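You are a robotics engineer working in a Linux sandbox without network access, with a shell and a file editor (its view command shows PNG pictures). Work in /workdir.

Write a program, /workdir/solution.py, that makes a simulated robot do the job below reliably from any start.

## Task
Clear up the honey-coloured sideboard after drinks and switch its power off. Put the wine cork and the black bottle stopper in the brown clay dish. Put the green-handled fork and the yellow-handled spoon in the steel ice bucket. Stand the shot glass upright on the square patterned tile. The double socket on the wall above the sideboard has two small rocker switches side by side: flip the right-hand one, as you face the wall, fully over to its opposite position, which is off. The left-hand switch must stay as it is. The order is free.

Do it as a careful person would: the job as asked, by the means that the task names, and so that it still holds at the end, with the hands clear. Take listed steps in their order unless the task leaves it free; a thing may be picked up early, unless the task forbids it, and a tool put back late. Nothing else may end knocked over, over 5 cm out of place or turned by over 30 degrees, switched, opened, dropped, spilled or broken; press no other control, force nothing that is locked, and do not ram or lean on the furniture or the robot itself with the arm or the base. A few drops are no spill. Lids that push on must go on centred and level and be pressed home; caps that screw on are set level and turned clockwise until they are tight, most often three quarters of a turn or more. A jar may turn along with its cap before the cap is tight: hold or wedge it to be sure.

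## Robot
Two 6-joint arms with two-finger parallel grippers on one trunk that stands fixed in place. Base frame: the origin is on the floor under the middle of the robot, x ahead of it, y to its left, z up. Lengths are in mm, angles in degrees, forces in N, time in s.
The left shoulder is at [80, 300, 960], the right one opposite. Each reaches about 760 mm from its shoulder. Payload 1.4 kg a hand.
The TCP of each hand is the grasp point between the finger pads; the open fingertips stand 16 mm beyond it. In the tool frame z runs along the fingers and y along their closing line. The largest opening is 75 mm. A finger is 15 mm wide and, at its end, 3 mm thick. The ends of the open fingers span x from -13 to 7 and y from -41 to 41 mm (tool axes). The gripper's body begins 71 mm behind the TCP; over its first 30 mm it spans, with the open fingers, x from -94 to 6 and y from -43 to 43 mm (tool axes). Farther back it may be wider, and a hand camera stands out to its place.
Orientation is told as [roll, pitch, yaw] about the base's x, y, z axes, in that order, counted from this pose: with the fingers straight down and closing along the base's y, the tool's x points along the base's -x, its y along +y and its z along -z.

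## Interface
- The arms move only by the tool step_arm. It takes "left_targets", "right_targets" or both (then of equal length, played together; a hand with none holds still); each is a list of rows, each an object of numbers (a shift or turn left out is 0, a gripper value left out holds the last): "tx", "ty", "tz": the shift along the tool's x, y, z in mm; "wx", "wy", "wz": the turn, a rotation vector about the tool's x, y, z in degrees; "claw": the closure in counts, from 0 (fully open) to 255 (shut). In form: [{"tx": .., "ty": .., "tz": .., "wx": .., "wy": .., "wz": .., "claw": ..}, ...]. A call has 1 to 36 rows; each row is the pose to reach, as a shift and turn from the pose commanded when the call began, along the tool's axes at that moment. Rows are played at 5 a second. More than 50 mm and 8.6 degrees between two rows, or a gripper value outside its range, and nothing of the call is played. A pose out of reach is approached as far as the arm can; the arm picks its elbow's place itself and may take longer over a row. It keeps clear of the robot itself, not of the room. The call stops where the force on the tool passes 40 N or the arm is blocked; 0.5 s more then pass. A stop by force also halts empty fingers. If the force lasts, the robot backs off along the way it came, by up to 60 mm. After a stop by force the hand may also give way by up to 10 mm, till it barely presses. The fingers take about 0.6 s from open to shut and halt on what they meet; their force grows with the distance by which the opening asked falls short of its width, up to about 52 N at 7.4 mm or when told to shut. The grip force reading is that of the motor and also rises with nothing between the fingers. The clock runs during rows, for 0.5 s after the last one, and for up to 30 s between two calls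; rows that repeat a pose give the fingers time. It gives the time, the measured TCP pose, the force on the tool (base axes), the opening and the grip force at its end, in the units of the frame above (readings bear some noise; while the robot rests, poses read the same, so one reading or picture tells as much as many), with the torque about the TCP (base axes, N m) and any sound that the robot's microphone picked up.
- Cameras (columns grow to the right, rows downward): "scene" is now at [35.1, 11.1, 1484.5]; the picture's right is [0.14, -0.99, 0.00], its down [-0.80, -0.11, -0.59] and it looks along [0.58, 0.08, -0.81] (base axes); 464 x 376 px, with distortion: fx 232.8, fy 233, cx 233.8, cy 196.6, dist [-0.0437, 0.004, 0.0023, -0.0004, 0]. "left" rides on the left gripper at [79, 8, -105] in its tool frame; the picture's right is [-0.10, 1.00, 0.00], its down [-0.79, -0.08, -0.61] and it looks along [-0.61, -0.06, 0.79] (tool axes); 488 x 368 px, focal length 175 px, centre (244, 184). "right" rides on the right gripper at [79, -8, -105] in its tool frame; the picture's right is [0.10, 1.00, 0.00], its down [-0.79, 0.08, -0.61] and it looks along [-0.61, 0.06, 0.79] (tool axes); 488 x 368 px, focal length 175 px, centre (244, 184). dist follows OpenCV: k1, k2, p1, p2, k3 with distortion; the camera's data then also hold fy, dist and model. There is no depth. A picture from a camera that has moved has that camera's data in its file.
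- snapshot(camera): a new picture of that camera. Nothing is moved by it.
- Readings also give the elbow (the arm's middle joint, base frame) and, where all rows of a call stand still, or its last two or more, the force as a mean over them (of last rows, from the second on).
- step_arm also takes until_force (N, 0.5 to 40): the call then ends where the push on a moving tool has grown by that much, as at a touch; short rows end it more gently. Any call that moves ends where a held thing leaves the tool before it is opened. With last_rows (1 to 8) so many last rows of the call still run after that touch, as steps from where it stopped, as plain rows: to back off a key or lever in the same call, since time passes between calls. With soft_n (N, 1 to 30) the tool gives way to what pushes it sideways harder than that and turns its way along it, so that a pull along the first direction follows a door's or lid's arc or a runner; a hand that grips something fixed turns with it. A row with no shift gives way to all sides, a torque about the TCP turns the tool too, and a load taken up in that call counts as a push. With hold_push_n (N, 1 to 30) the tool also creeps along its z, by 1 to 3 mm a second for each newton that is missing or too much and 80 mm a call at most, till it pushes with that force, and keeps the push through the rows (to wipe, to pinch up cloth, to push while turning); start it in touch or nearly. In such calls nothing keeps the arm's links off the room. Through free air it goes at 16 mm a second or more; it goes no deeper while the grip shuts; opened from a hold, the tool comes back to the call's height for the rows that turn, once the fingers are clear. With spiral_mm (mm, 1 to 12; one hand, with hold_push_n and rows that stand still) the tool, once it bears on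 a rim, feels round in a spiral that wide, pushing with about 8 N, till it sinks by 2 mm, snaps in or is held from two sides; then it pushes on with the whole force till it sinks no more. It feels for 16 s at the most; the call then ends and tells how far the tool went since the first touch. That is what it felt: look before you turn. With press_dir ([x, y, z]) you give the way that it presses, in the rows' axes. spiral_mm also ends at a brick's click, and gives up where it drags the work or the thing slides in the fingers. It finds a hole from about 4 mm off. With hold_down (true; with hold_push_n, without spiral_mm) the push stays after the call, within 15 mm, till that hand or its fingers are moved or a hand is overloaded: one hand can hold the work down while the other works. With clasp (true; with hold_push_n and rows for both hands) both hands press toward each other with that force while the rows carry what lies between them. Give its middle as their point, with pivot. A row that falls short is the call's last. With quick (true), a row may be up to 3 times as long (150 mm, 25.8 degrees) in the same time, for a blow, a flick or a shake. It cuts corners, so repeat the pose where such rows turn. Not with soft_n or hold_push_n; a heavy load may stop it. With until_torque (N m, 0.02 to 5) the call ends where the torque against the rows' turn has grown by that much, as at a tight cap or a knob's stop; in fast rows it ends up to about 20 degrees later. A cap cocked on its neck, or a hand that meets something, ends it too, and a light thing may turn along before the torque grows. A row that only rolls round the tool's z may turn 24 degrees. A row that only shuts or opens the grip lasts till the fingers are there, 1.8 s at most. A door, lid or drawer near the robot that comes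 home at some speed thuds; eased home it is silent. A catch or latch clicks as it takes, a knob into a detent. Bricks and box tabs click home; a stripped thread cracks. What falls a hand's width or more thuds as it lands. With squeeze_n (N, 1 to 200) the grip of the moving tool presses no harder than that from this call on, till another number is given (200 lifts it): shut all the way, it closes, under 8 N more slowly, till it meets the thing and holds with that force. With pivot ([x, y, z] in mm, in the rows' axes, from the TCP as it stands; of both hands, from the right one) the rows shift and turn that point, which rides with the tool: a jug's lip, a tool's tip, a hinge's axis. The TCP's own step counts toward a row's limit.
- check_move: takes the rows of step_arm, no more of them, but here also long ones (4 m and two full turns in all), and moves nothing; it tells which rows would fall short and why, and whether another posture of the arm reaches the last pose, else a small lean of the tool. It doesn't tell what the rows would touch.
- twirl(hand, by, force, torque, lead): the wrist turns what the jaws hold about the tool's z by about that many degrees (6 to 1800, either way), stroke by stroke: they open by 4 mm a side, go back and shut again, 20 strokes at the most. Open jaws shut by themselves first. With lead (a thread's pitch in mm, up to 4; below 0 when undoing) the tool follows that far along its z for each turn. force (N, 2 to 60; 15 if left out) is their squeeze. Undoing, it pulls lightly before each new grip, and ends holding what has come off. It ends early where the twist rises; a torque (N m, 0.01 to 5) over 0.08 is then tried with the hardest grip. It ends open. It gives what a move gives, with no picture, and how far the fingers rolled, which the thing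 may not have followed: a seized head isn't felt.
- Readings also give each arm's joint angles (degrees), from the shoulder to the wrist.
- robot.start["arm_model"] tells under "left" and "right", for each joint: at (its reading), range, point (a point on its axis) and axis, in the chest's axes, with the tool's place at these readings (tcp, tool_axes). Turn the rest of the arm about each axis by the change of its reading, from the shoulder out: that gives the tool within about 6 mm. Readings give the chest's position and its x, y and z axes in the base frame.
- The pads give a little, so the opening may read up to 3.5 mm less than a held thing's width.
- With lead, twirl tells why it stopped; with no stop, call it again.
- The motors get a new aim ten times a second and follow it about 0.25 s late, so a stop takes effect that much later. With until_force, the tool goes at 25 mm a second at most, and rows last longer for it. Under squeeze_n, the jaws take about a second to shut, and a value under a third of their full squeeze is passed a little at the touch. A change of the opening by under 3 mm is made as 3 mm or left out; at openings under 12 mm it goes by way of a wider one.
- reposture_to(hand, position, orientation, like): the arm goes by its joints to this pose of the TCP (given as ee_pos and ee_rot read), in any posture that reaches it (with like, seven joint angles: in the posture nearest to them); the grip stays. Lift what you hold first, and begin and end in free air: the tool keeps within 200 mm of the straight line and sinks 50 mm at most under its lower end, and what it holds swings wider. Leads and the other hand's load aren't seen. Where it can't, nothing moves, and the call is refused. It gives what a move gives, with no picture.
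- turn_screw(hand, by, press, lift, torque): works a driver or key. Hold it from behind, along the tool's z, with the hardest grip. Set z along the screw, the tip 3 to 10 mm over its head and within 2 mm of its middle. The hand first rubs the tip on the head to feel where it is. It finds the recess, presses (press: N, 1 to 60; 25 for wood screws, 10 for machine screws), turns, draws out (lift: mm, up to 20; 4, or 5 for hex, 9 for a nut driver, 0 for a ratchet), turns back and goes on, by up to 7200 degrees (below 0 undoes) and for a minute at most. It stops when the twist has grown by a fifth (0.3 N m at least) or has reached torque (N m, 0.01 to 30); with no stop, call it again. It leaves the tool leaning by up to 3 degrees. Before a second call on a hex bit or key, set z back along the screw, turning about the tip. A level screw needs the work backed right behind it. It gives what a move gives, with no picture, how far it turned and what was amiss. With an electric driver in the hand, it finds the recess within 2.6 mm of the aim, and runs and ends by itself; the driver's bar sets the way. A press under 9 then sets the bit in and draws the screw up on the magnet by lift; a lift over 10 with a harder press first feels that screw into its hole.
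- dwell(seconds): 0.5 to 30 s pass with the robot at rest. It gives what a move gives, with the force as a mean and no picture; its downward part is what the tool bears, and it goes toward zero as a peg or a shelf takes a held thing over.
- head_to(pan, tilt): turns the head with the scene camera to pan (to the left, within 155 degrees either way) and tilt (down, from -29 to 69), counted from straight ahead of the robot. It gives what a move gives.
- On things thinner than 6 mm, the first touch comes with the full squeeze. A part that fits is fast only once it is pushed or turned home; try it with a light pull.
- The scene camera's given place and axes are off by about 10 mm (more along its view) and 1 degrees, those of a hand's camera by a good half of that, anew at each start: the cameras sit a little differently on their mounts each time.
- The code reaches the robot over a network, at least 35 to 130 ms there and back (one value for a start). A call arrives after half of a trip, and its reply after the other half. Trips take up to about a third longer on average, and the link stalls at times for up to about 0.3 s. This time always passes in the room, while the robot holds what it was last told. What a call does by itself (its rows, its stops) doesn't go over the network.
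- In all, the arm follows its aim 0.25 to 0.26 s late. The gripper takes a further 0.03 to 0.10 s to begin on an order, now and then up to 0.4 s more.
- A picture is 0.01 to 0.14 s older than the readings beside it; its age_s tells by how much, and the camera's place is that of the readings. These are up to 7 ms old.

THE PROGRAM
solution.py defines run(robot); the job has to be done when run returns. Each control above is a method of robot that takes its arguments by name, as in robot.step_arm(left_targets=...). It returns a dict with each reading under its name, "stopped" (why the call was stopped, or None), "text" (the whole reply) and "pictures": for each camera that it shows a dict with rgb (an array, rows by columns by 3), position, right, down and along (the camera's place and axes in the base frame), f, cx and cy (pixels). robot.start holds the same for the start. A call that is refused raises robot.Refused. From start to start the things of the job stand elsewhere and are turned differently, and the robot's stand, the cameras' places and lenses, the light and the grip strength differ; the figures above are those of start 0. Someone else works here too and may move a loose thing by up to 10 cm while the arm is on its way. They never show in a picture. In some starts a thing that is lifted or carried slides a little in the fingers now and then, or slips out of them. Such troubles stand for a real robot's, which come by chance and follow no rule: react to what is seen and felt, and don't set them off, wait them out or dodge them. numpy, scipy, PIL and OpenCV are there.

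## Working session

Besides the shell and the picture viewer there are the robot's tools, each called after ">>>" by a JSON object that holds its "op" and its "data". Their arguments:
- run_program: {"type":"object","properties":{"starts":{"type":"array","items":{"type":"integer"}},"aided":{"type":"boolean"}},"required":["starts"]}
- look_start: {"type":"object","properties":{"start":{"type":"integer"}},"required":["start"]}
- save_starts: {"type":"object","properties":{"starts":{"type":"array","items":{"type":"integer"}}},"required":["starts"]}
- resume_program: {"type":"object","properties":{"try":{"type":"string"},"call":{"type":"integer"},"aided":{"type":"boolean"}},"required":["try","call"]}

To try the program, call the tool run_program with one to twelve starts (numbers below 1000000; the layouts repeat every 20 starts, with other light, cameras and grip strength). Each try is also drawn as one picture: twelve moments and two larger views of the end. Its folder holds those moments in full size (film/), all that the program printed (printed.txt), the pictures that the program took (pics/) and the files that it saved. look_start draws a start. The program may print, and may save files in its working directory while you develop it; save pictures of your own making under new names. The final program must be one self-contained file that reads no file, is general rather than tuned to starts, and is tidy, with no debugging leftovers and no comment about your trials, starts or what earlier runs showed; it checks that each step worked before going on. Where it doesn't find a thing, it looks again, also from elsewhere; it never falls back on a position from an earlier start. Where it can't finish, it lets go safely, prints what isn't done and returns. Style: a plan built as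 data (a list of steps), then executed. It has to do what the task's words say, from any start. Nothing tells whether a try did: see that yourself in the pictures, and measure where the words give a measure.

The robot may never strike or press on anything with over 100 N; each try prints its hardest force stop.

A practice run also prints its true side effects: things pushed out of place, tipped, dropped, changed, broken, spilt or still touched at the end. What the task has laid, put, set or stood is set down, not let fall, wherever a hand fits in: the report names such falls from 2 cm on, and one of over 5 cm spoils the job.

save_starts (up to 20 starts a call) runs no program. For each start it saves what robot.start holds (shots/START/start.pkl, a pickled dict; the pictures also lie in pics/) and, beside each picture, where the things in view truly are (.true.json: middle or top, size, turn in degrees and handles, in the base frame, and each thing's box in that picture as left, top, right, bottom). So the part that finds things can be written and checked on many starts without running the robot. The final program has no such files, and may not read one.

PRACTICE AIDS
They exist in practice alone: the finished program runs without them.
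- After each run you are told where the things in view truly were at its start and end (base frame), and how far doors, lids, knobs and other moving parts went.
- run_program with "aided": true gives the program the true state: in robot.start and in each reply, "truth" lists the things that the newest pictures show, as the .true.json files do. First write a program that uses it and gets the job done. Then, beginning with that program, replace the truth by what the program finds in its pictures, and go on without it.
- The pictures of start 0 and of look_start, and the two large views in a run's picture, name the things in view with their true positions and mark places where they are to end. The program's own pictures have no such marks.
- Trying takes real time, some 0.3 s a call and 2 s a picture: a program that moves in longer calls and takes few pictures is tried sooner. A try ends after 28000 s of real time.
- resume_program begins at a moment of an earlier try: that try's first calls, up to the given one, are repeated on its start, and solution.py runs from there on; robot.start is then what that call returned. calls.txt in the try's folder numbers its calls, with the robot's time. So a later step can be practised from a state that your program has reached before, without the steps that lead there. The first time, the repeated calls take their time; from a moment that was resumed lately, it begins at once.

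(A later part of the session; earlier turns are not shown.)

```bash
cd /workdir && ls -la . src dev runs
```

```text
.:
total 48
drwxr-xr-x  9 agent agent 4096 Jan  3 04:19 .
drwxr-xr-x 22 root  root  4096 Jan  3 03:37 ..
drwxr-xr-x  2 agent agent 4096 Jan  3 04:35 dev
drwxr-xr-x  2 agent agent 4096 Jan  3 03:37 pics
drwxr-xr-x  7 agent agent 4096 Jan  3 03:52 runs
drwxr-xr-x 22 agent agent 4096 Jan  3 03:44 shots
-rw-r--r--  1 agent agent 4636 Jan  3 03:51 solution.py
drwxr-xr-x  2 agent agent 4096 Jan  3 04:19 src
drwxr-xr-x  3 agent agent 4096 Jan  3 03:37 start0
drwxr-xr-x  2 agent agent 4096 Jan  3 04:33 view

dev:
total 120088
drwxr-xr-x 2 agent agent      4096 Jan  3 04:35 .
drwxr-xr-x 9 agent agent      4096 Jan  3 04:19 ..
-rw-r--r-- 1 agent agent       873 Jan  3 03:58 an1.py
-rw-r--r-- 1 agent agent      1958 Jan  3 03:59 an2.py
-rw-r--r-- 1 agent agent      2325 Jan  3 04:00 an3.py
-rw-r--r-- 1 agent agent      3706 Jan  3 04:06 an4.py
-rw-r--r-- 1 agent agent      1000 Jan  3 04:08 an5.py
-rw-r--r-- 1 agent agent      1574 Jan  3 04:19 an6.py
-rw-r--r-- 1 agent agent      2607 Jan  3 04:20 an7.py
-rw-r--r-- 1 agent agent      1072 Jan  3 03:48 boxpose.py
-rw-r--r-- 1 agent agent    129334 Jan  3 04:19 cal.pkl
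-rw-r--r-- 1 agent agent      1991 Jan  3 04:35 colours.py
-rw-r--r-- 1 agent agent       836 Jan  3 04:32 crops.py
-rw-r--r-- 1 agent agent      2975 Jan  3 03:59 edges.py
-rw-r--r-- 1 agent agent      2721 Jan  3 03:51 exp1.py
-rw-r--r-- 1 agent agent      1915 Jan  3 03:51 kin.py
-rw-r--r-- 1 agent agent       293 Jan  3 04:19 lib.py
-rw-r--r-- 1 agent agent      1732 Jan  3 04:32 mkviews.py
-rw-r--r-- 1 agent agent      1889 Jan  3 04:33 shapes.py
-rw-r--r-- 1 agent agent       633 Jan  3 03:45 summ.py
-rw-r--r-- 1 agent agent  10537537 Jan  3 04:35 views0.pkl
-rw-r--r-- 1 agent agent 112219189 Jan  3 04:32 views1.pkl

runs:
total 28
drwxr-xr-x 7 agent agent 4096 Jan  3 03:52 .
drwxr-xr-x 9 agent agent 4096 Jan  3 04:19 ..
drwxr-xr-x 4 agent agent 4096 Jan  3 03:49 002_start0
drwxr-xr-x 4 agent agent 4096 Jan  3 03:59 003_start1
drwxr-xr-x 4 agent agent 4096 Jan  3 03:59 003_start13
drwxr-xr-x 4 agent agent 4096 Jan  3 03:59 003_start4
drwxr-xr-x 4 agent agent 4096 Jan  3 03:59 003_start9

src:
total 32
drwxr-xr-x 2 agent agent  4096 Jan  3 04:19 .
drwxr-xr-x 9 agent agent  4096 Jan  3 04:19 ..
-rw-r--r-- 1 agent agent 13013 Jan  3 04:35 10_base.py
-rw-r--r-- 1 agent agent  7006 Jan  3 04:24 20_kin.py
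```

```bash
cd /workdir && cat src/10_base.py
```

```text
"""Clear the sideboard and switch off the right-hand socket switch.

The green mat is the reference for everything: the head camera and both arms are calibrated on its edges.
Things are found with the head camera, measured again with a hand camera just before they are touched, and
each step is checked by sight and by the grip. Lengths are in mm, angles in degrees.
"""
from dataclasses import dataclass, replace

import cv2
import numpy as np
from scipy import ndimage
from scipy.optimize import least_squares
from scipy.spatial.transform import Rotation

TOP = 763.0                              # height of the mat's surface
MAT_DEPTH, MAT_LENGTH = 348.0, 1190.0
UP = np.array([0.0, 0.0, 1.0])
FINGERS_DOWN = np.diag([-1.0, 1.0, -1.0])
FULL_OPEN = 75.0


class Setback(Exception):
    """A step did not work out; it may be tried again after a fresh look."""


# ---------------------------------------------------------------- geometry

def turn(vector):
    return Rotation.from_rotvec(vector, degrees=True).as_matrix()


def turn_vector(matrix):
    return Rotation.from_matrix(matrix).as_rotvec(degrees=True)


def about(axis, angles):
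    """Rotation matrices about the x, y or z axis (0, 1, 2)."""
    angles = np.radians(angles)
    i, j = (axis + 1) % 3, (axis + 2) % 3
    matrix = np.zeros(np.shape(angles) + (3, 3))
    matrix[..., axis, axis] = 1
    matrix[..., i, i] = matrix[..., j, j] = np.cos(angles)
    matrix[..., j, i] = np.sin(angles)
    matrix[..., i, j] = -np.sin(angles)
    return matrix


def pose(position, axes=np.eye(3)):
    position = np.asarray(position, float)
    result = np.zeros(np.broadcast_shapes(position.shape[:-1], axes.shape[:-2]) + (4, 4))
    result[..., :3, :3], result[..., :3, 3], result[..., 3, 3] = axes, position, 1
    return result


def inverse(poses):
    axes = np.swapaxes(poses[..., :3, :3], -1, -2)
    return pose(-(axes @ poses[..., :3, 3:])[..., 0], axes)


def carry(poses, points):
    """The points (n by 3) as seen from outside each of the poses."""
    return np.asarray(points, float) @ np.swapaxes(poses[..., :3, :3], -1, -2) + poses[..., None, :3, 3]


def shifted(poses, shift):
    return pose(poses[..., :3, 3] + shift, poses[..., :3, :3])


def unit(vectors):
    return vectors / np.maximum(np.linalg.norm(vectors, axis=-1, keepdims=True), 1e-9)


def heading(angles):
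    angles = np.radians(angles)
    return np.stack([np.cos(angles), np.sin(angles), np.zeros_like(angles)], -1)


def bearing(vectors):
    return np.degrees(np.arctan2(vectors[..., 1], vectors[..., 0]))


def wrap(angles):
    return (angles + 180) % 360 - 180


def combinations(*values):
    """Every combination of the values, as one flat array for each of them."""
    return [grid.ravel().astype(float) for grid in np.meshgrid(*values, indexing='ij')]


def squared_up(axes):
    left, _, right = np.linalg.svd(axes)
    return left @ right


def sample(image, pixels):
    """The image's values at the pixels (..., 2), interpolated."""
    where = [pixels[..., 1], pixels[..., 0]]
    if image.ndim == 2:
        return ndimage.map_coordinates(image, where, order=1, mode='nearest')
    return np.stack([sample(image[..., c], pixels) for c in range(image.shape[2])], -1)


# ---------------------------------------------------------------- cameras

class View:
    """One picture, with the pose of its camera as stated and as corrected."""

    def __init__(self, picture):
        self.rgb = picture['rgb'].astype(np.float32)
        axes = np.column_stack([picture['right'], picture['down'], picture['along']])
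        self.stated = self.pose = pose(picture['position'], squared_up(axes))
        self.focal = np.array([picture['f'], picture.get('fy', picture['f'])], float)
        self.centre = np.array([picture['cx'], picture['cy']], float) - 0.5
        self.distortion = np.array(picture.get('dist', np.zeros(5)), float)
        self.hidden = np.zeros(self.rgb.shape[:2], bool)

    @property
    def eye(self):
        return self.pose[:3, 3]

    def project(self, points):
        local = (np.asarray(points, float) - self.eye) @ self.pose[:3, :3]
        depth = np.maximum(local[..., 2], 1.0)
        x, y = local[..., 0] / depth, local[..., 1] / depth
        if self.distortion.any():
            k1, k2, p1, p2, k3 = self.distortion
            r = np.minimum(x * x + y * y, 3.0)
            gain = 1 + r * (k1 + r * (k2 + r * k3))
            x, y = (x * gain + 2 * p1 * x * y + p2 * (r + 2 * x * x),
                    y * gain + 2 * p2 * x * y + p1 * (r + 2 * y * y))
        return np.stack([x, y], -1) * self.focal + self.centre

    def rays(self, pixels):
        """Unit rays through the pixels, in the camera's own axes."""
        flat = (np.asarray(pixels, float).reshape(-1, 1, 2) - self.centre) / self.focal
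        flat = cv2.undistortPoints(flat, np.eye(3), self.distortion)[:, 0]
        return unit(np.column_stack([flat, np.ones(len(flat))]))

    def on_plane(self, pixels, point, normal=UP):
        rays = self.rays(pixels) @ self.pose[:3, :3].T
        return self.eye + rays * ((point - self.eye) @ normal / (rays @ normal))[:, None]

    def shows(self, pixels):
        """Which of the pixels lie in the picture and are not covered by the robot."""
        height, width = self.hidden.shape
        u, v = np.moveaxis(np.rint(np.clip(pixels, -1, 2000)).astype(int), -1, 0)
        inside = (u >= 1) & (v >= 1) & (u < width - 1) & (v < height - 1)
        return inside & ~self.hidden[np.clip(v, 0, height - 1), np.clip(u, 0, width - 1)]


class Mat:
    """The mat. Its frame lies at its front right corner, x toward the wall and y along it."""

    def __init__(self, corner, yaw):
        self.frame = pose([corner[0], corner[1], TOP], about(2, yaw))
        self.inward, self.along = self.frame[:3, 0], self.frame[:3, 1]
        self.edge_points = carry(self.frame, [[0, 0, 0], [MAT_DEPTH, 0, 0], [0, 0, 0]])
        self.edge_ways = np.array([self.along, self.along, self.inward])
        self.edge_outsides = np.array([-self.inward, self.inward, -self.along])

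    def point(self, x, y, z=0.0):
        return np.stack(np.broadcast_arrays(x, y, z), -1) @ self.frame[:3, :3].T + self.frame[:3, 3]

    def local(self, points):
        return (np.asarray(points, float) - self.frame[:3, 3]) @ self.frame[:3, :3]

    def border_distance(self, points):
        """How far inside the mat's outline the points lie."""
        x, y, _ = np.moveaxis(self.local(points), -1, 0)
        return np.minimum(np.minimum(x, MAT_DEPTH - x), np.minimum(y, MAT_LENGTH - y))

    def edge_planes(self, edges, cameras):
        """Normals of the planes through each camera and edge, in the camera's axes."""
        normals = unit(np.cross(self.edge_points[edges] - cameras[..., :3, 3], self.edge_ways[edges]))
        return (normals[..., None, :] @ cameras[..., :3, :3])[..., 0, :]

    def sight_edges(self, view, tolerance):
        """Finds the mat's edges near where they are expected; gives (edge, ray) twice for each one seen."""
        pixels, outward = border_pixels(view)
        if len(pixels) < 20:
            return []
        rays = view.rays(pixels)
        across = unit(np.cross(rays, view.rays(pixels + outward[:, ::-1] * [-1, 1])))
        across *= np.sign(np.sum(across * view.rays(pixels + outward), 1))[:, None]
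        chance, sightings = np.random.default_rng(0), []
        for edge in range(3):
            plane = self.edge_planes(edge, view.pose)
            plane *= np.sign(plane @ (self.edge_outsides[edge] @ view.pose[:3, :3]))
            near = rays[(np.abs(rays @ plane) < np.radians(tolerance)) & (across @ plane > 0.93)]
            if len(near) < 25:
                continue
            trials = np.cross(*near[chance.integers(len(near), size=(2, 300))])
            trials = unit(trials[np.linalg.norm(trials, axis=1) > 0.05])
            trials = trials[np.abs(trials @ plane) > np.cos(np.radians(tolerance + 1))]
            if not len(trials):
                continue
            fitting = np.abs(trials @ near.T) < 0.004
            line = near[fitting[fitting.sum(1).argmax()]]
            if len(line) >= 25:
                middle = line.mean(0)
                _, spread, ways = np.linalg.svd(line - middle, full_matrices=False)
                half = ways[0] * spread[0] / np.sqrt(len(line))
                sightings += [(edge, middle + half), (edge, middle - half)]
        return sightings


def chromaticity(rgb):
    """Brightness, red over green and green over blue; the latter two do not depend on the first."""
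    total = rgb.sum(-1) + 1
    return total / 3, (rgb[..., 0] - rgb[..., 1]) / total, (rgb[..., 1] - rgb[..., 2]) / total


def looks_like_mat(rgb):
    bright, red, yellow = chromaticity(rgb)
    return (bright > 65) & (red < 0.012) & (red > -0.06) & (yellow > 0.005) & (yellow < 0.1)


def border_pixels(view):
    """Pixels where the mat's colour turns into that of wood, with the direction toward the wood."""
    smooth = cv2.GaussianBlur(view.rgb, (0, 0), 0.8)
    warmth = smooth[..., 0] - smooth[..., 1] / 2 - smooth[..., 2] / 2
    slope = np.dstack([cv2.Sobel(warmth, cv2.CV_32F, 1, 0), cv2.Sobel(warmth, cv2.CV_32F, 0, 1)]) / 8
    strength = np.linalg.norm(slope, axis=2)
    v, u = np.nonzero(strength > 5)
    pixels, outward = np.column_stack([u, v]).astype(float), unit(slope[v, u])
    before, here, after = sample(strength, pixels - outward), strength[v, u], sample(strength, pixels + outward)
    keep = ((here >= before) & (here > after) & (chromaticity(sample(smooth, pixels + 2.5 * outward))[1] > 0.06)
            & looks_like_mat(sample(smooth, pixels - 3 * outward))
            & looks_like_mat(sample(smooth, pixels - 6 * outward)))
    peak = 0.5 * (before - after) / np.minimum(before - 2 * here + after, -1e-6)
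    return (pixels + peak[:, None] * outward)[keep], outward[keep]


def find_fingertips(views, expected):
    """The pixels of both open fingertips: the ends of the dark shape that stays put in all the views."""
    zoom = 4
    steady = np.median([view.rgb.max(2) for view in views], axis=0).astype(np.float32)
    tips = []
    for u, v in np.rint(expected).astype(int):
        left, top = u - 35, v - 35
        patch = cv2.resize(steady[top:v + 45, left:u + 35], None, fx=zoom, fy=zoom, interpolation=cv2.INTER_CUBIC)
        level = (np.percentile(patch[50 * zoom:], 10) + np.median(patch[:45 * zoom])) / 2
        labels, _ = ndimage.label(patch < level)
        roots = labels[-1][labels[-1] > 0]
        if not len(roots):
            return None
        finger = labels == np.bincount(roots).argmax()
        row = np.nonzero(finger.any(1))[0][0]
        columns = np.nonzero(finger[min(row + 2 * zoom, len(finger) - 1)])[0]
        if row == 0 or len(columns) > 10 * zoom:
            return None
        tips.append([left + (columns.mean() + 0.5) / zoom - 0.5, top + row / zoom - 0.5])
    return np.array(tips)


def find_mat(view):
    """The mat as the head camera sees it, from the outline of its colour and then from its edges."""
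    step = 4.0
    x, y = np.meshgrid(np.arange(150, 1000, step), np.arange(-800, 1000, step), indexing='ij')
    pixels = view.project(np.dstack([x, y, np.full_like(x, TOP)]))
    green = looks_like_mat(sample(cv2.GaussianBlur(view.rgb, (0, 0), 1), pixels)) & view.shows(pixels)
    labels, count = ndimage.label(ndimage.binary_opening(green, iterations=4))
    if not count:
        return None
    patch = labels == np.bincount(labels[labels > 0]).argmax()
    if patch.sum() * step ** 2 < 0.15 * MAT_DEPTH * MAT_LENGTH:
        return None
    points = np.column_stack([x[patch], y[patch], np.zeros(patch.sum())])
    yaws = np.arange(-30, 30.1, 0.5)
    limits = np.percentile(points @ about(2, yaws), [0.5, 99.5], axis=1)
    best = np.argmin(limits[1, :, 0] - limits[0, :, 0])
    guess = np.r_[(about(2, yaws[best]) @ limits[0, best])[:2], yaws[best]]
    for tolerance in (4, 2):
        sightings = Mat(guess[:2], guess[2]).sight_edges(view, tolerance)
        if len(sightings) < 6:
            return None
        edges, rays = (np.array(column) for column in zip(*sightings))
        guess = least_squares(lambda g: np.sum(Mat(g[:2], g[2]).edge_planes(edges, view.pose) * rays, 1) * 500, guess).x
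    return Mat(guess[:2], guess[2])


def head_correction(views, mat):
    """How the head camera truly sits on its mount, from the mat's edges in the views."""
    spread = np.array([10, 10, 14, 1, 1, 1])
    sightings = [(view.stated, edge, ray) for view in views for edge, ray in mat.sight_edges(view, 3)]
    if not sightings:
        return np.eye(4)
    stated, edges, rays = (np.array(column) for column in zip(*sightings))

    def correction(scaled):
        return pose((scaled * spread)[:3], turn((scaled * spread)[3:]))

    def misfit(scaled):
        return np.r_[np.sum(mat.edge_planes(edges, stated @ correction(scaled)) * rays, 1) / 0.0007, scaled]

    return correction(least_squares(misfit, np.zeros(6), loss='soft_l1', f_scale=2).x)
```

```bash
cd /workdir && cat src/20_kin.py; cat dev/lib.py
```

```text
# ---------------------------------------------------------------- the arm's model

class Linkage:
    """Kinematics of one arm, with the errors of its readings as learnt from its camera.

    Joint values are, in this order: swing, shoulder, elbow, wrist pitch, wrist yaw and roll.
    """

    JOINTS = [0, 1, 3, 4, 5, 6]
    SIGHTED_TIPS = np.array([[6.0, -39.3, 15.5], [6.0, 39.3, 15.5]])
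    FLEX = np.array([0, 0.06, 0.04, 0.29, 0.1, 0])        # degrees per N m
    BASE_SAG = np.array([0, -0.76, 0])
    # Expected sizes of the errors: joint zeros, base shift, base turn, camera shift, camera turn.
    SPREAD = np.array([0.3, 0.3, 0.3, 3, 2.5, 3.5, 20, 15, 3, 0.25, 0.25, 0.8, 4, 4, 10, 0.5, 0.5, 0.5])

    def __init__(self, start, side):
        model = start['arm_model'][side]
        chest = pose(start['chest position'], squared_up(np.array(start['chest axes']).T))
        points = carry(chest, model['point'])[self.JOINTS]
        axes = unit(np.array(model['axis'])[self.JOINTS] @ chest[:3, :3].T)
        tool = chest @ pose(model['tcp'], squared_up(np.array(model['tool_axes']).T))
        wrist = points[5] + axes[5] * ((points[4] - points[5]) @ axes[5])
        self.shoulder = np.array([points[0, 0], points[0, 1], points[1, 2]])
        self.offset = np.linalg.norm(points[1] - self.shoulder)
        self.upper, self.fore, self.link = np.linalg.norm(np.diff([*points[1:4], wrist], axis=0), axis=1)
        self.wrist_in_tool = carry(inverse(tool), [wrist])[0]
        now = self.nominal_joints(tool)
        frames = about(2, now[0])
        signs = np.sign(np.sum(axes * [UP, *[frames[:, 1]] * 3, frames[:, 0], tool[:3, 2]], 1))
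        ends = now[:, None] + signs[:, None] * (np.array(model['range']) - np.c_[model['at']])[self.JOINTS]
        self.low, self.high = ends.min(1), ends.max(1)
        self.stated_mount = inverse(tool) @ View(start['pictures'][side]).stated
        self.errors = np.zeros(len(self.SPREAD))
        self.sightings, self.tips = [], None

    def nominal_joints(self, tools):
        """Joint values for tool poses by the maker's model; NaN where the arm is too short."""
        wrist = tools[..., :3, 3] + tools[..., :3, :3] @ self.wrist_in_tool - self.shoulder
        swing = bearing(wrist)
        axes = about(2, -swing) @ tools[..., :3, :3]
        lean = np.arctan2(axes[..., 0, 2], -axes[..., 2, 2])
        yaw = np.degrees(np.arcsin(np.clip(axes[..., 1, 2], -1, 1)))
        out = np.hypot(wrist[..., 0], wrist[..., 1]) - self.offset - self.link * np.sin(lean)
        rise = wrist[..., 2] + self.link * np.cos(lean)
        cosine = (out ** 2 + rise ** 2 - self.upper ** 2 - self.fore ** 2) / (2 * self.upper * self.fore)
        elbow = np.arccos(np.where(np.abs(cosine) <= 1, cosine, np.nan))
        shoulder = np.arctan2(out, rise) - np.arctan2(self.fore * np.sin(elbow), self.upper + self.fore * cosine)
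        rest = FINGERS_DOWN @ about(0, -yaw) @ about(1, np.degrees(lean)) @ axes
        pitches = np.degrees([shoulder, elbow, np.pi - lean - shoulder - elbow])
        return np.stack([swing, *pitches, yaw, bearing(rest[..., 0])], -1)

    def skeleton(self, joints):
        """Shoulder, elbow and wrist pitch joint (..., 3, 3), and the tool pose, by the maker's model."""
        swing = about(2, joints[..., 0])
        pitches = np.radians(np.cumsum(joints[..., 1:4], -1))
        links = np.stack([np.sin(pitches), 0 * pitches, np.cos(pitches)], -1)
        links = links * [[self.upper], [self.fore], [self.link]]
        flat = np.cumsum(np.concatenate([0 * links[..., :1, :] + [self.offset, 0, 0], links], -2), -2)
        points = flat @ np.swapaxes(swing, -1, -2) + self.shoulder
        axes = (swing @ about(1, np.degrees(pitches[..., 2]) - 180) @ about(0, joints[..., 4])
                @ FINGERS_DOWN @ about(2, joints[..., 5]))
        return points[..., :3, :], pose(points[..., 3, :] - axes @ self.wrist_in_tool, axes)

    def nominal_tool(self, joints):
        return self.skeleton(joints)[1]

    @staticmethod
    def gravity(joints):
        """Rough torque of the arm's own weight on each joint, in N m."""
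        upper, fore, hand = np.moveaxis(np.radians(np.cumsum(joints[..., 1:4], -1)), -1, 0)
        yaw = np.radians(joints[..., 4])
        wrist = (0.9 + 0.6 * np.cos(yaw)) * np.sin(hand) + 0.18 * np.cos(hand)
        elbow = wrist + 5.1 * np.sin(fore)
        side = 0.6 * np.sin(yaw) * np.cos(hand)
        return np.stack([0 * yaw, elbow + 8.2 * np.sin(upper), elbow, wrist, side, 0 * yaw], -1)

    def sag(self, joints):
        """How far the links hang beyond their motors."""
        return self.gravity(joints) * self.FLEX

    def base(self, errors):
        return pose(self.shoulder + errors[6:9], turn(errors[9:12] + self.BASE_SAG)) @ pose(-self.shoulder)

    def mount(self, errors=None):
        errors = self.errors if errors is None else errors
        return self.stated_mount @ pose(errors[12:15], turn(errors[15:18]))

    def tool(self, joints, errors=None):
        """Where the tool truly is when the motors stand at these values."""
        errors = self.errors if errors is None else errors
        return self.base(errors) @ self.nominal_tool(joints + errors[:6] + self.sag(joints))

    def bones(self, joints):
        return carry(self.base(self.errors), self.skeleton(joints + self.errors[:6] + self.sag(joints))[0])

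    def joints(self, tools):
        """Motor values that truly bring the tool to these poses; NaN where there are none."""
        wanted = self.nominal_joints(inverse(self.base(self.errors)) @ tools) - self.errors[:6]
        return wanted - self.sag(wanted)

    def slack(self, joints):
        """How many degrees the tightest joint is from its end; negative where out of reach."""
        return np.nan_to_num(np.minimum(joints - self.low, self.high - joints).min(-1), nan=-90.0)

    def place_view(self, view):
        view.pose = self.tool(view.joints) @ self.mount()

    def learn(self, mat):
        """Fits the errors to all sightings of the mat's edges and of the fingertips."""
        if not self.sightings:
            return
        joints, edges, rays = (np.array(column) for column in zip(*self.sightings))

        def misfit(scaled):
            errors = scaled * self.SPREAD
            mount = self.mount(errors)
            parts = [np.sum(mat.edge_planes(edges, self.tool(joints, errors) @ mount) * rays, 1) / 0.002]
            if self.tips is not None:
                parts.append((unit(carry(inverse(mount), self.SIGHTED_TIPS)) - self.tips).ravel() / 0.001)
            return np.concatenate(parts)

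        scaled = self.errors / self.SPREAD
        for softness in (30, 6, 1.5):
            for _ in range(3):
                weights = 1 / np.sqrt(1 + (misfit(scaled) / softness) ** 2)
                weights[len(edges):] = 1
                scaled = least_squares(lambda x: np.r_[misfit(x) * weights, x], scaled, max_nfev=3).x
        self.errors = scaled * self.SPREAD
        return np.abs(misfit(scaled))
import glob,sys,pickle,numpy as np
np.set_printoptions(precision=2,suppress=True,linewidth=200)
def load(upto='99'):
    g={'__name__':'__main__'}
    for f in sorted(glob.glob('/workdir/src/*.py')):
        if f.split('/')[-1][:2]<=upto: exec(compile(open(f).read(),f,'exec'),g)
    return g
```

View /workdir/start0/pics/000_scene.png

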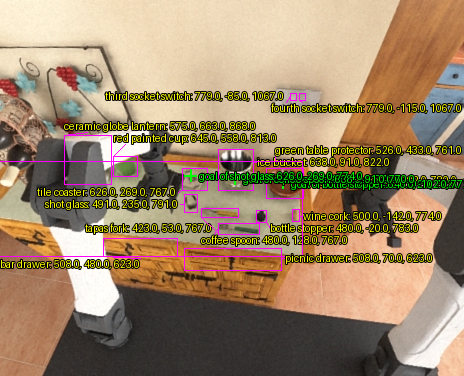

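```bash
cd /workdir && cat dev/exp1.py; cat dev/kin.py; cat dev/mkviews.py; cat dev/colours.py; ls view runs/003_start1 runs/003_start1/pics | head -80
```

```text
import pickle
def run(robot):
    st = robot.start; log = []
    rng = np.random.default_rng(int(abs(st['left_ee_pos'][0]*10)))
    ch = {s: Chain(st, s) for s in ('left', 'right')}
    C = {s: read_pose(st, s) for s in ch}
    Q = {s: ch[s].at.copy() for s in ch}
    last = [st]
    def go(s, q, claw=None):
        n = 1
        while True:
            Ts = [ch[s].fk(Q[s] + (q - Q[s]) * k / n) for k in range(n + 1)]
            if all(np.linalg.norm(a[:3,3]-b[:3,3]) < 45 and np.linalg.norm(vec(a[:3,:3].T@b[:3,:3])) < 8 for a, b in zip(Ts, Ts[1:])): break
            n += 1
        Ts = Ts[1:] + [Ts[-1]]*2
        while Ts:
            part, Ts = Ts[:20], Ts[20:]
            rows = []
            for T in part:
                D = np.linalg.inv(C[s]) @ T
                rows.append(dict(zip(('tx','ty','tz','wx','wy','wz'), map(float, np.r_[D[:3,3], vec(D[:3,:3])]))))
                if claw is not None: rows[-1]['claw'] = claw
            r = robot.step_arm(**{s + '_targets': rows}); C[s] = part[-1]
            if r['stopped']: print('STOP', r['stopped'])
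        Q[s] = q; last[0] = r
    def snap(s, cam):
        p = robot.snapshot(camera=cam)
        log.append(dict(side=s, cam=cam, cmd=C[s].copy(), q=Q[s].copy(), r={k: v for k, v in last[0].items() if k != 'pictures'}, pic=p['pictures'][cam], truth=p.get('truth')))
    mat = [t for t in st['truth'] if 'protector' in t['name']][0]['centre']
    home = {s: Q[s].copy() for s in ch}
    park = {}
    for s, sg in (('left', 1), ('right', -1)):
        snap(s, s)
        q = ch[s].ik(pose([380, sg*300, 1060], tool_rot(0, 25, 0)), Q[s]); go(s, q); snap(s, s)
        home[s] = q.copy()
        q = q.copy(); q[0] -= 60; park[s] = q; go(s, q)
    last[0] = robot.head_to(pan=0, tilt=52); snap('left', 'scene')
    for s, sg in (('left', 1), ('right', -1)):
        go(s, home[s]); k = 0
        while k < 22:
            p = np.array([rng.uniform(mat[0]-150, mat[0]+60), rng.uniform(mat[1]-620, mat[1]-150), rng.uniform(930, 1010)])
            h = np.degrees(np.arctan2(p[1]-sg*300, p[0]-60))
            R = rotv([rng.normal()*6, 0, 0]) @ tool_rot(h, rng.uniform(-5, 45), rng.uniform(-110, 110))
            q = ch[s].ik(pose(p, R), Q[s])
            if q is None or (q < ch[s].range[:,0]+5).any() or (q > ch[s].range[:,1]-5).any() or q[2] < 25 or q[2] > 155: continue
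            if min(ch[s].fk(Q[s] + (q-Q[s])*a)[2,3] for a in np.linspace(0,1,8)) < 925: continue
            go(s, q); snap(s, s); k += 1
            if k % 4 == 0: snap(s, 'scene')
        go(s, home[s]); go(s, home[s], 255); snap(s, s); go(s, home[s], 128); snap(s, s); go(s, park[s])
    pickle.dump(dict(start={k: v for k, v in st.items()}, log=log), open('log.pkl', 'wb'))
import numpy as np
from scipy.spatial.transform import Rotation as Rot
DOWN = np.diag([-1.0, 1.0, -1.0])
def rotv(v): return Rot.from_rotvec(v, degrees=True).as_matrix()
def vec(R): return Rot.from_matrix(R).as_rotvec(degrees=True)
def pose(p, R):
    T = np.eye(4); T[:3, :3] = R; T[:3, 3] = p; return T
def read_pose(r, side):
    return pose(r[side + '_ee_pos'], Rot.from_euler('xyz', r[side + '_ee_rot'], degrees=True).as_matrix() @ DOWN)
USED = [0, 1, 3, 4, 5, 6]
class Chain:
    def __init__(s, start, side):
        m = start['arm_model'][side]
        c = np.array(start['chest position'])
        s.at = np.array(m['at'])[USED]; s.range = np.array(m['range'])[USED]
        s.pt = np.array(m['point'])[USED] + c
        s.ax = np.array(m['axis'])[USED]; s.ax /= np.linalg.norm(s.ax, axis=1)[:, None]
        U, _, V = np.linalg.svd(np.array(m['tool_axes']).T)
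        s.T0 = pose(np.array(m['tcp']) + c, U @ V)
    def fk(s, q, full=False):
        T = np.eye(4); out = []
        for i in range(6):
            out.append((T[:3, :3] @ s.pt[i] + T[:3, 3], T[:3, :3] @ s.ax[i]))
            R = rotv(s.ax[i] * (q[i] - s.at[i]))
            T = T @ pose(s.pt[i] - R @ s.pt[i], R)
        return (T @ s.T0, out) if full else T @ s.T0
    def jac(s, q):
        T, js = s.fk(q, True)
        return T, np.array([np.r_[np.cross(a, T[:3, 3] - p) * np.pi / 180, a] for p, a in js]).T
    def ik(s, T, q):
        q = np.array(q, float)
        for _ in range(40):
            F, J = s.jac(q)
            e = np.r_[T[:3, 3] - F[:3, 3], vec(T[:3, :3] @ F[:3, :3].T)]
            if np.abs(e).max() < 0.02: return q
            d = np.linalg.solve(J.T @ J + 1e-3 * np.eye(6), J.T @ e)
            q = np.clip(q + d * min(1, 15 / np.abs(d).max()), s.range[:, 0], s.range[:, 1])
        return None
def tool_rot(heading, tilt, roll):
    return rotv([0, 0, heading]) @ rotv([0, -tilt, 0]) @ DOWN @ rotv([0, 0, roll])
# calibrated views from exp1 runs -> dev/views1.pkl : list of (run, cam, pic, pose, things)
from lib import *
G=load('20');globals().update({k:v for k,v in G.items() if not k.startswith('__')})
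out=[]
for r in (1,4,9,13):
    L=pickle.load(open(f'/workdir/runs/003_start{r}/log.pkl','rb'))
    th={t['name']:t for t in L['start']['truth']}
    m=th['green table protector']['centre'];mat=Mat([m[0]-174,m[1]-595],0)
    for s in('left','right'):
        k=Linkage(L['start'],s);V=[];d=0;last=None
        for e in L['log']:
            if e['cam']==s:
                v=View(e['pic']);v.joints=k.nominal_joints(v.stated@inverse(k.stated_mount));v.e=e
                if last is not None and abs(v.joints[0]-last)>.5: d=np.sign(v.joints[0]-last)
                last=v.joints[0];v.joints[0]-=.14*d;V.append(v)
        exp=V[0].project(carry(V[0].stated@inverse(k.stated_mount),k.SIGHTED_TIPS))
        k.tips=V[0].rays(find_fingertips(V[1:8],exp))
        full=None
        for n in (24,8,6):
            k.errors=k.errors*0
            for tol in (9,2):
                k.sightings=[]
                for v in V[:n]:
                    k.place_view(v);k.sightings+=[(v.joints,e,d) for e,d in mat.sight_edges(v,tol)]
                res=k.learn(mat)
            T=k.tool(np.array([v.joints for v in V]))
            if full is None:
                full=T
                for v in V: k.place_view(v);out.append((r,s,v.e['pic'],v.pose,th,k.mount(),v.e['r'][s+'_opening']))
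                print(r,s,'res',np.median(res).round(2),np.percentile(res,90).round(2),end=' ')
            else: print('| n',n,'max tcp diff',np.abs(T-full)[:,:3,3].max(0).round(1),end=' ')
        print()
pickle.dump(out,open('/workdir/dev/views1.pkl','wb'))
from lib import *
import json
G=load('20');globals().update({k:v for k,v in G.items() if not k.startswith('__')})
VS=pickle.load(open('views1.pkl','rb'));SV=[]
for s in range(20):
    st=pickle.load(open(f'../shots/{s}/start.pkl','rb'));th={}
    for c in('scene','left','right'):
        for t in json.load(open(f'../shots/{s}/pics/000_{c}.true.json'))['things']: th[t['name']]=t
    th.setdefault('green table protector',{'centre':[476,729,761]})
    m=th['green table protector']['centre'];mat=Mat([m[0]-174,m[1]-595],0);v=View(st['pictures']['scene'])
    f=find_mat(v);print(s,None if f is None else np.r_[(f.frame-mat.frame)[:2,3],bearing(f.inward)].round(1),end='; ')
    v.pose=v.stated@head_correction([v],mat);SV.append((s,'scene',st['pictures']['scene'],v.pose,th,None,None))
pickle.dump(SV,open('views0.pkl','wb'));print()
P={'bottle stopper':[[0,0,12]],'wine cork':[[0,0,12],[8,0,12],[-8,0,12]],'tapas fork':[[-50,0,6],[-10,0,6]],'coffee spoon':[[-45,0,6],[-10,0,6]],'clay cazuela':[[0,0,25],[40,0,25],[-40,0,25],[0,40,25],[0,-40,25]],'tile coaster':[[25,20,8],[-20,25,8]],'tile coaster ':[[11,0,8],[0,11,8],[-11,0,8]],'coffee spoon ':[[48,0,4]],'tapas fork ':[[42,0,4],[26,0,4]],'ice bucket':[[0,0,117],[30,0,117],[0,30,117],[-30,0,117],[0,-30,117]],'green table protector':[[-182,-500,-3],[185,-300,-3],[0,-605,-3]],'green table protector ':[[-150,-200,0],[-160,-400,0],[100,-50,0]]}
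for cam,S in(('scene',SV),('hand',VS)):
  for n,pts in P.items():
    A=[]
    for r,s,pic,T,th,M,o in S:
        v=View(pic);v.pose=T;t=th[n.strip()];c=np.array(t['centre'],float);c[2]=TOP
        px=v.project(np.array(pts)@about(2,t.get('yaw',0)).T+c);ok=v.shows(px)&((px[:,1]<155) if cam=='hand' else (r not in(7,)))
        sm=cv2.GaussianBlur(v.rgb,(0,0),.6);w=np.median(sm[looks_like_mat(sm)],0);l=np.log((sample(sm,px[ok])+4)/(w+4))
        A+=list(np.c_[l.mean(1),l[:,0]-l[:,1],l[:,1]-l[:,2]])
    print(cam,n.ljust(23),*[np.percentile(np.array(A)[:,i],[5,50,95]) for i in range(3)])
runs/003_start1:
calls.txt
film
film.png
log.pkl
log2.pkl
pics
printed.txt
solution.py

runs/003_start1/pics:
000_left.json
000_left.png
000_right.json
000_right.png
000_scene.json
000_scene.png
001_left.json
001_left.png
003_left.json
003_left.png
005_right.json
005_right.png
008_right.json
008_right.png
011_scene.json
011_scene.png
015_left.json
015_left.png
017_left.json
017_left.png
020_left.json
020_left.png
022_left.json
022_left.png
023_scene.json
023_scene.png
025_left.json
025_left.png
028_left.json
028_left.png
030_left.json
030_left.png
034_left.json
034_left.png
035_scene.json
035_scene.png
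039_left.json
039_left.png
041_left.json
041_left.png
043_left.json
043_left.png
046_left.json
046_left.png
047_scene.json
047_scene.png
049_left.json
049_left.png
051_left.json
051_left.png
054_left.json
054_left.png
056_left.json
056_left.png
057_scene.json
057_scene.png
059_left.json
059_left.png
061_left.json
061_left.png
064_left.json
064_left.png
066_left.json
066_left.png
067_scene.json
067_scene.png
069_left.json
069_left.png
071_left.json
```

```bash
cd /workdir && python3 -c "
import cv2,numpy as np
ims=[cv2.resize(cv2.imread(f'runs/003_start{r}/pics/011_scene.png'),None,fx=1.7,fy=1.7,interpolation=cv2.INTER_CUBIC) for r in (1,4,9,13)]
h=min(i.shape[0] for i in ims);w=min(i.shape[1] for i in ims)
print([i.shape for i in ims])
ims=[i[:h,:w] for i in ims]
cv2.imwrite('view/parked.png',np.vstack([np.hstack(ims[:2]),np.hstack(ims[2:])]))
"
```

```text
[(639, 789, 3), (639, 789, 3), (639, 789, 3), (639, 789, 3)]
```

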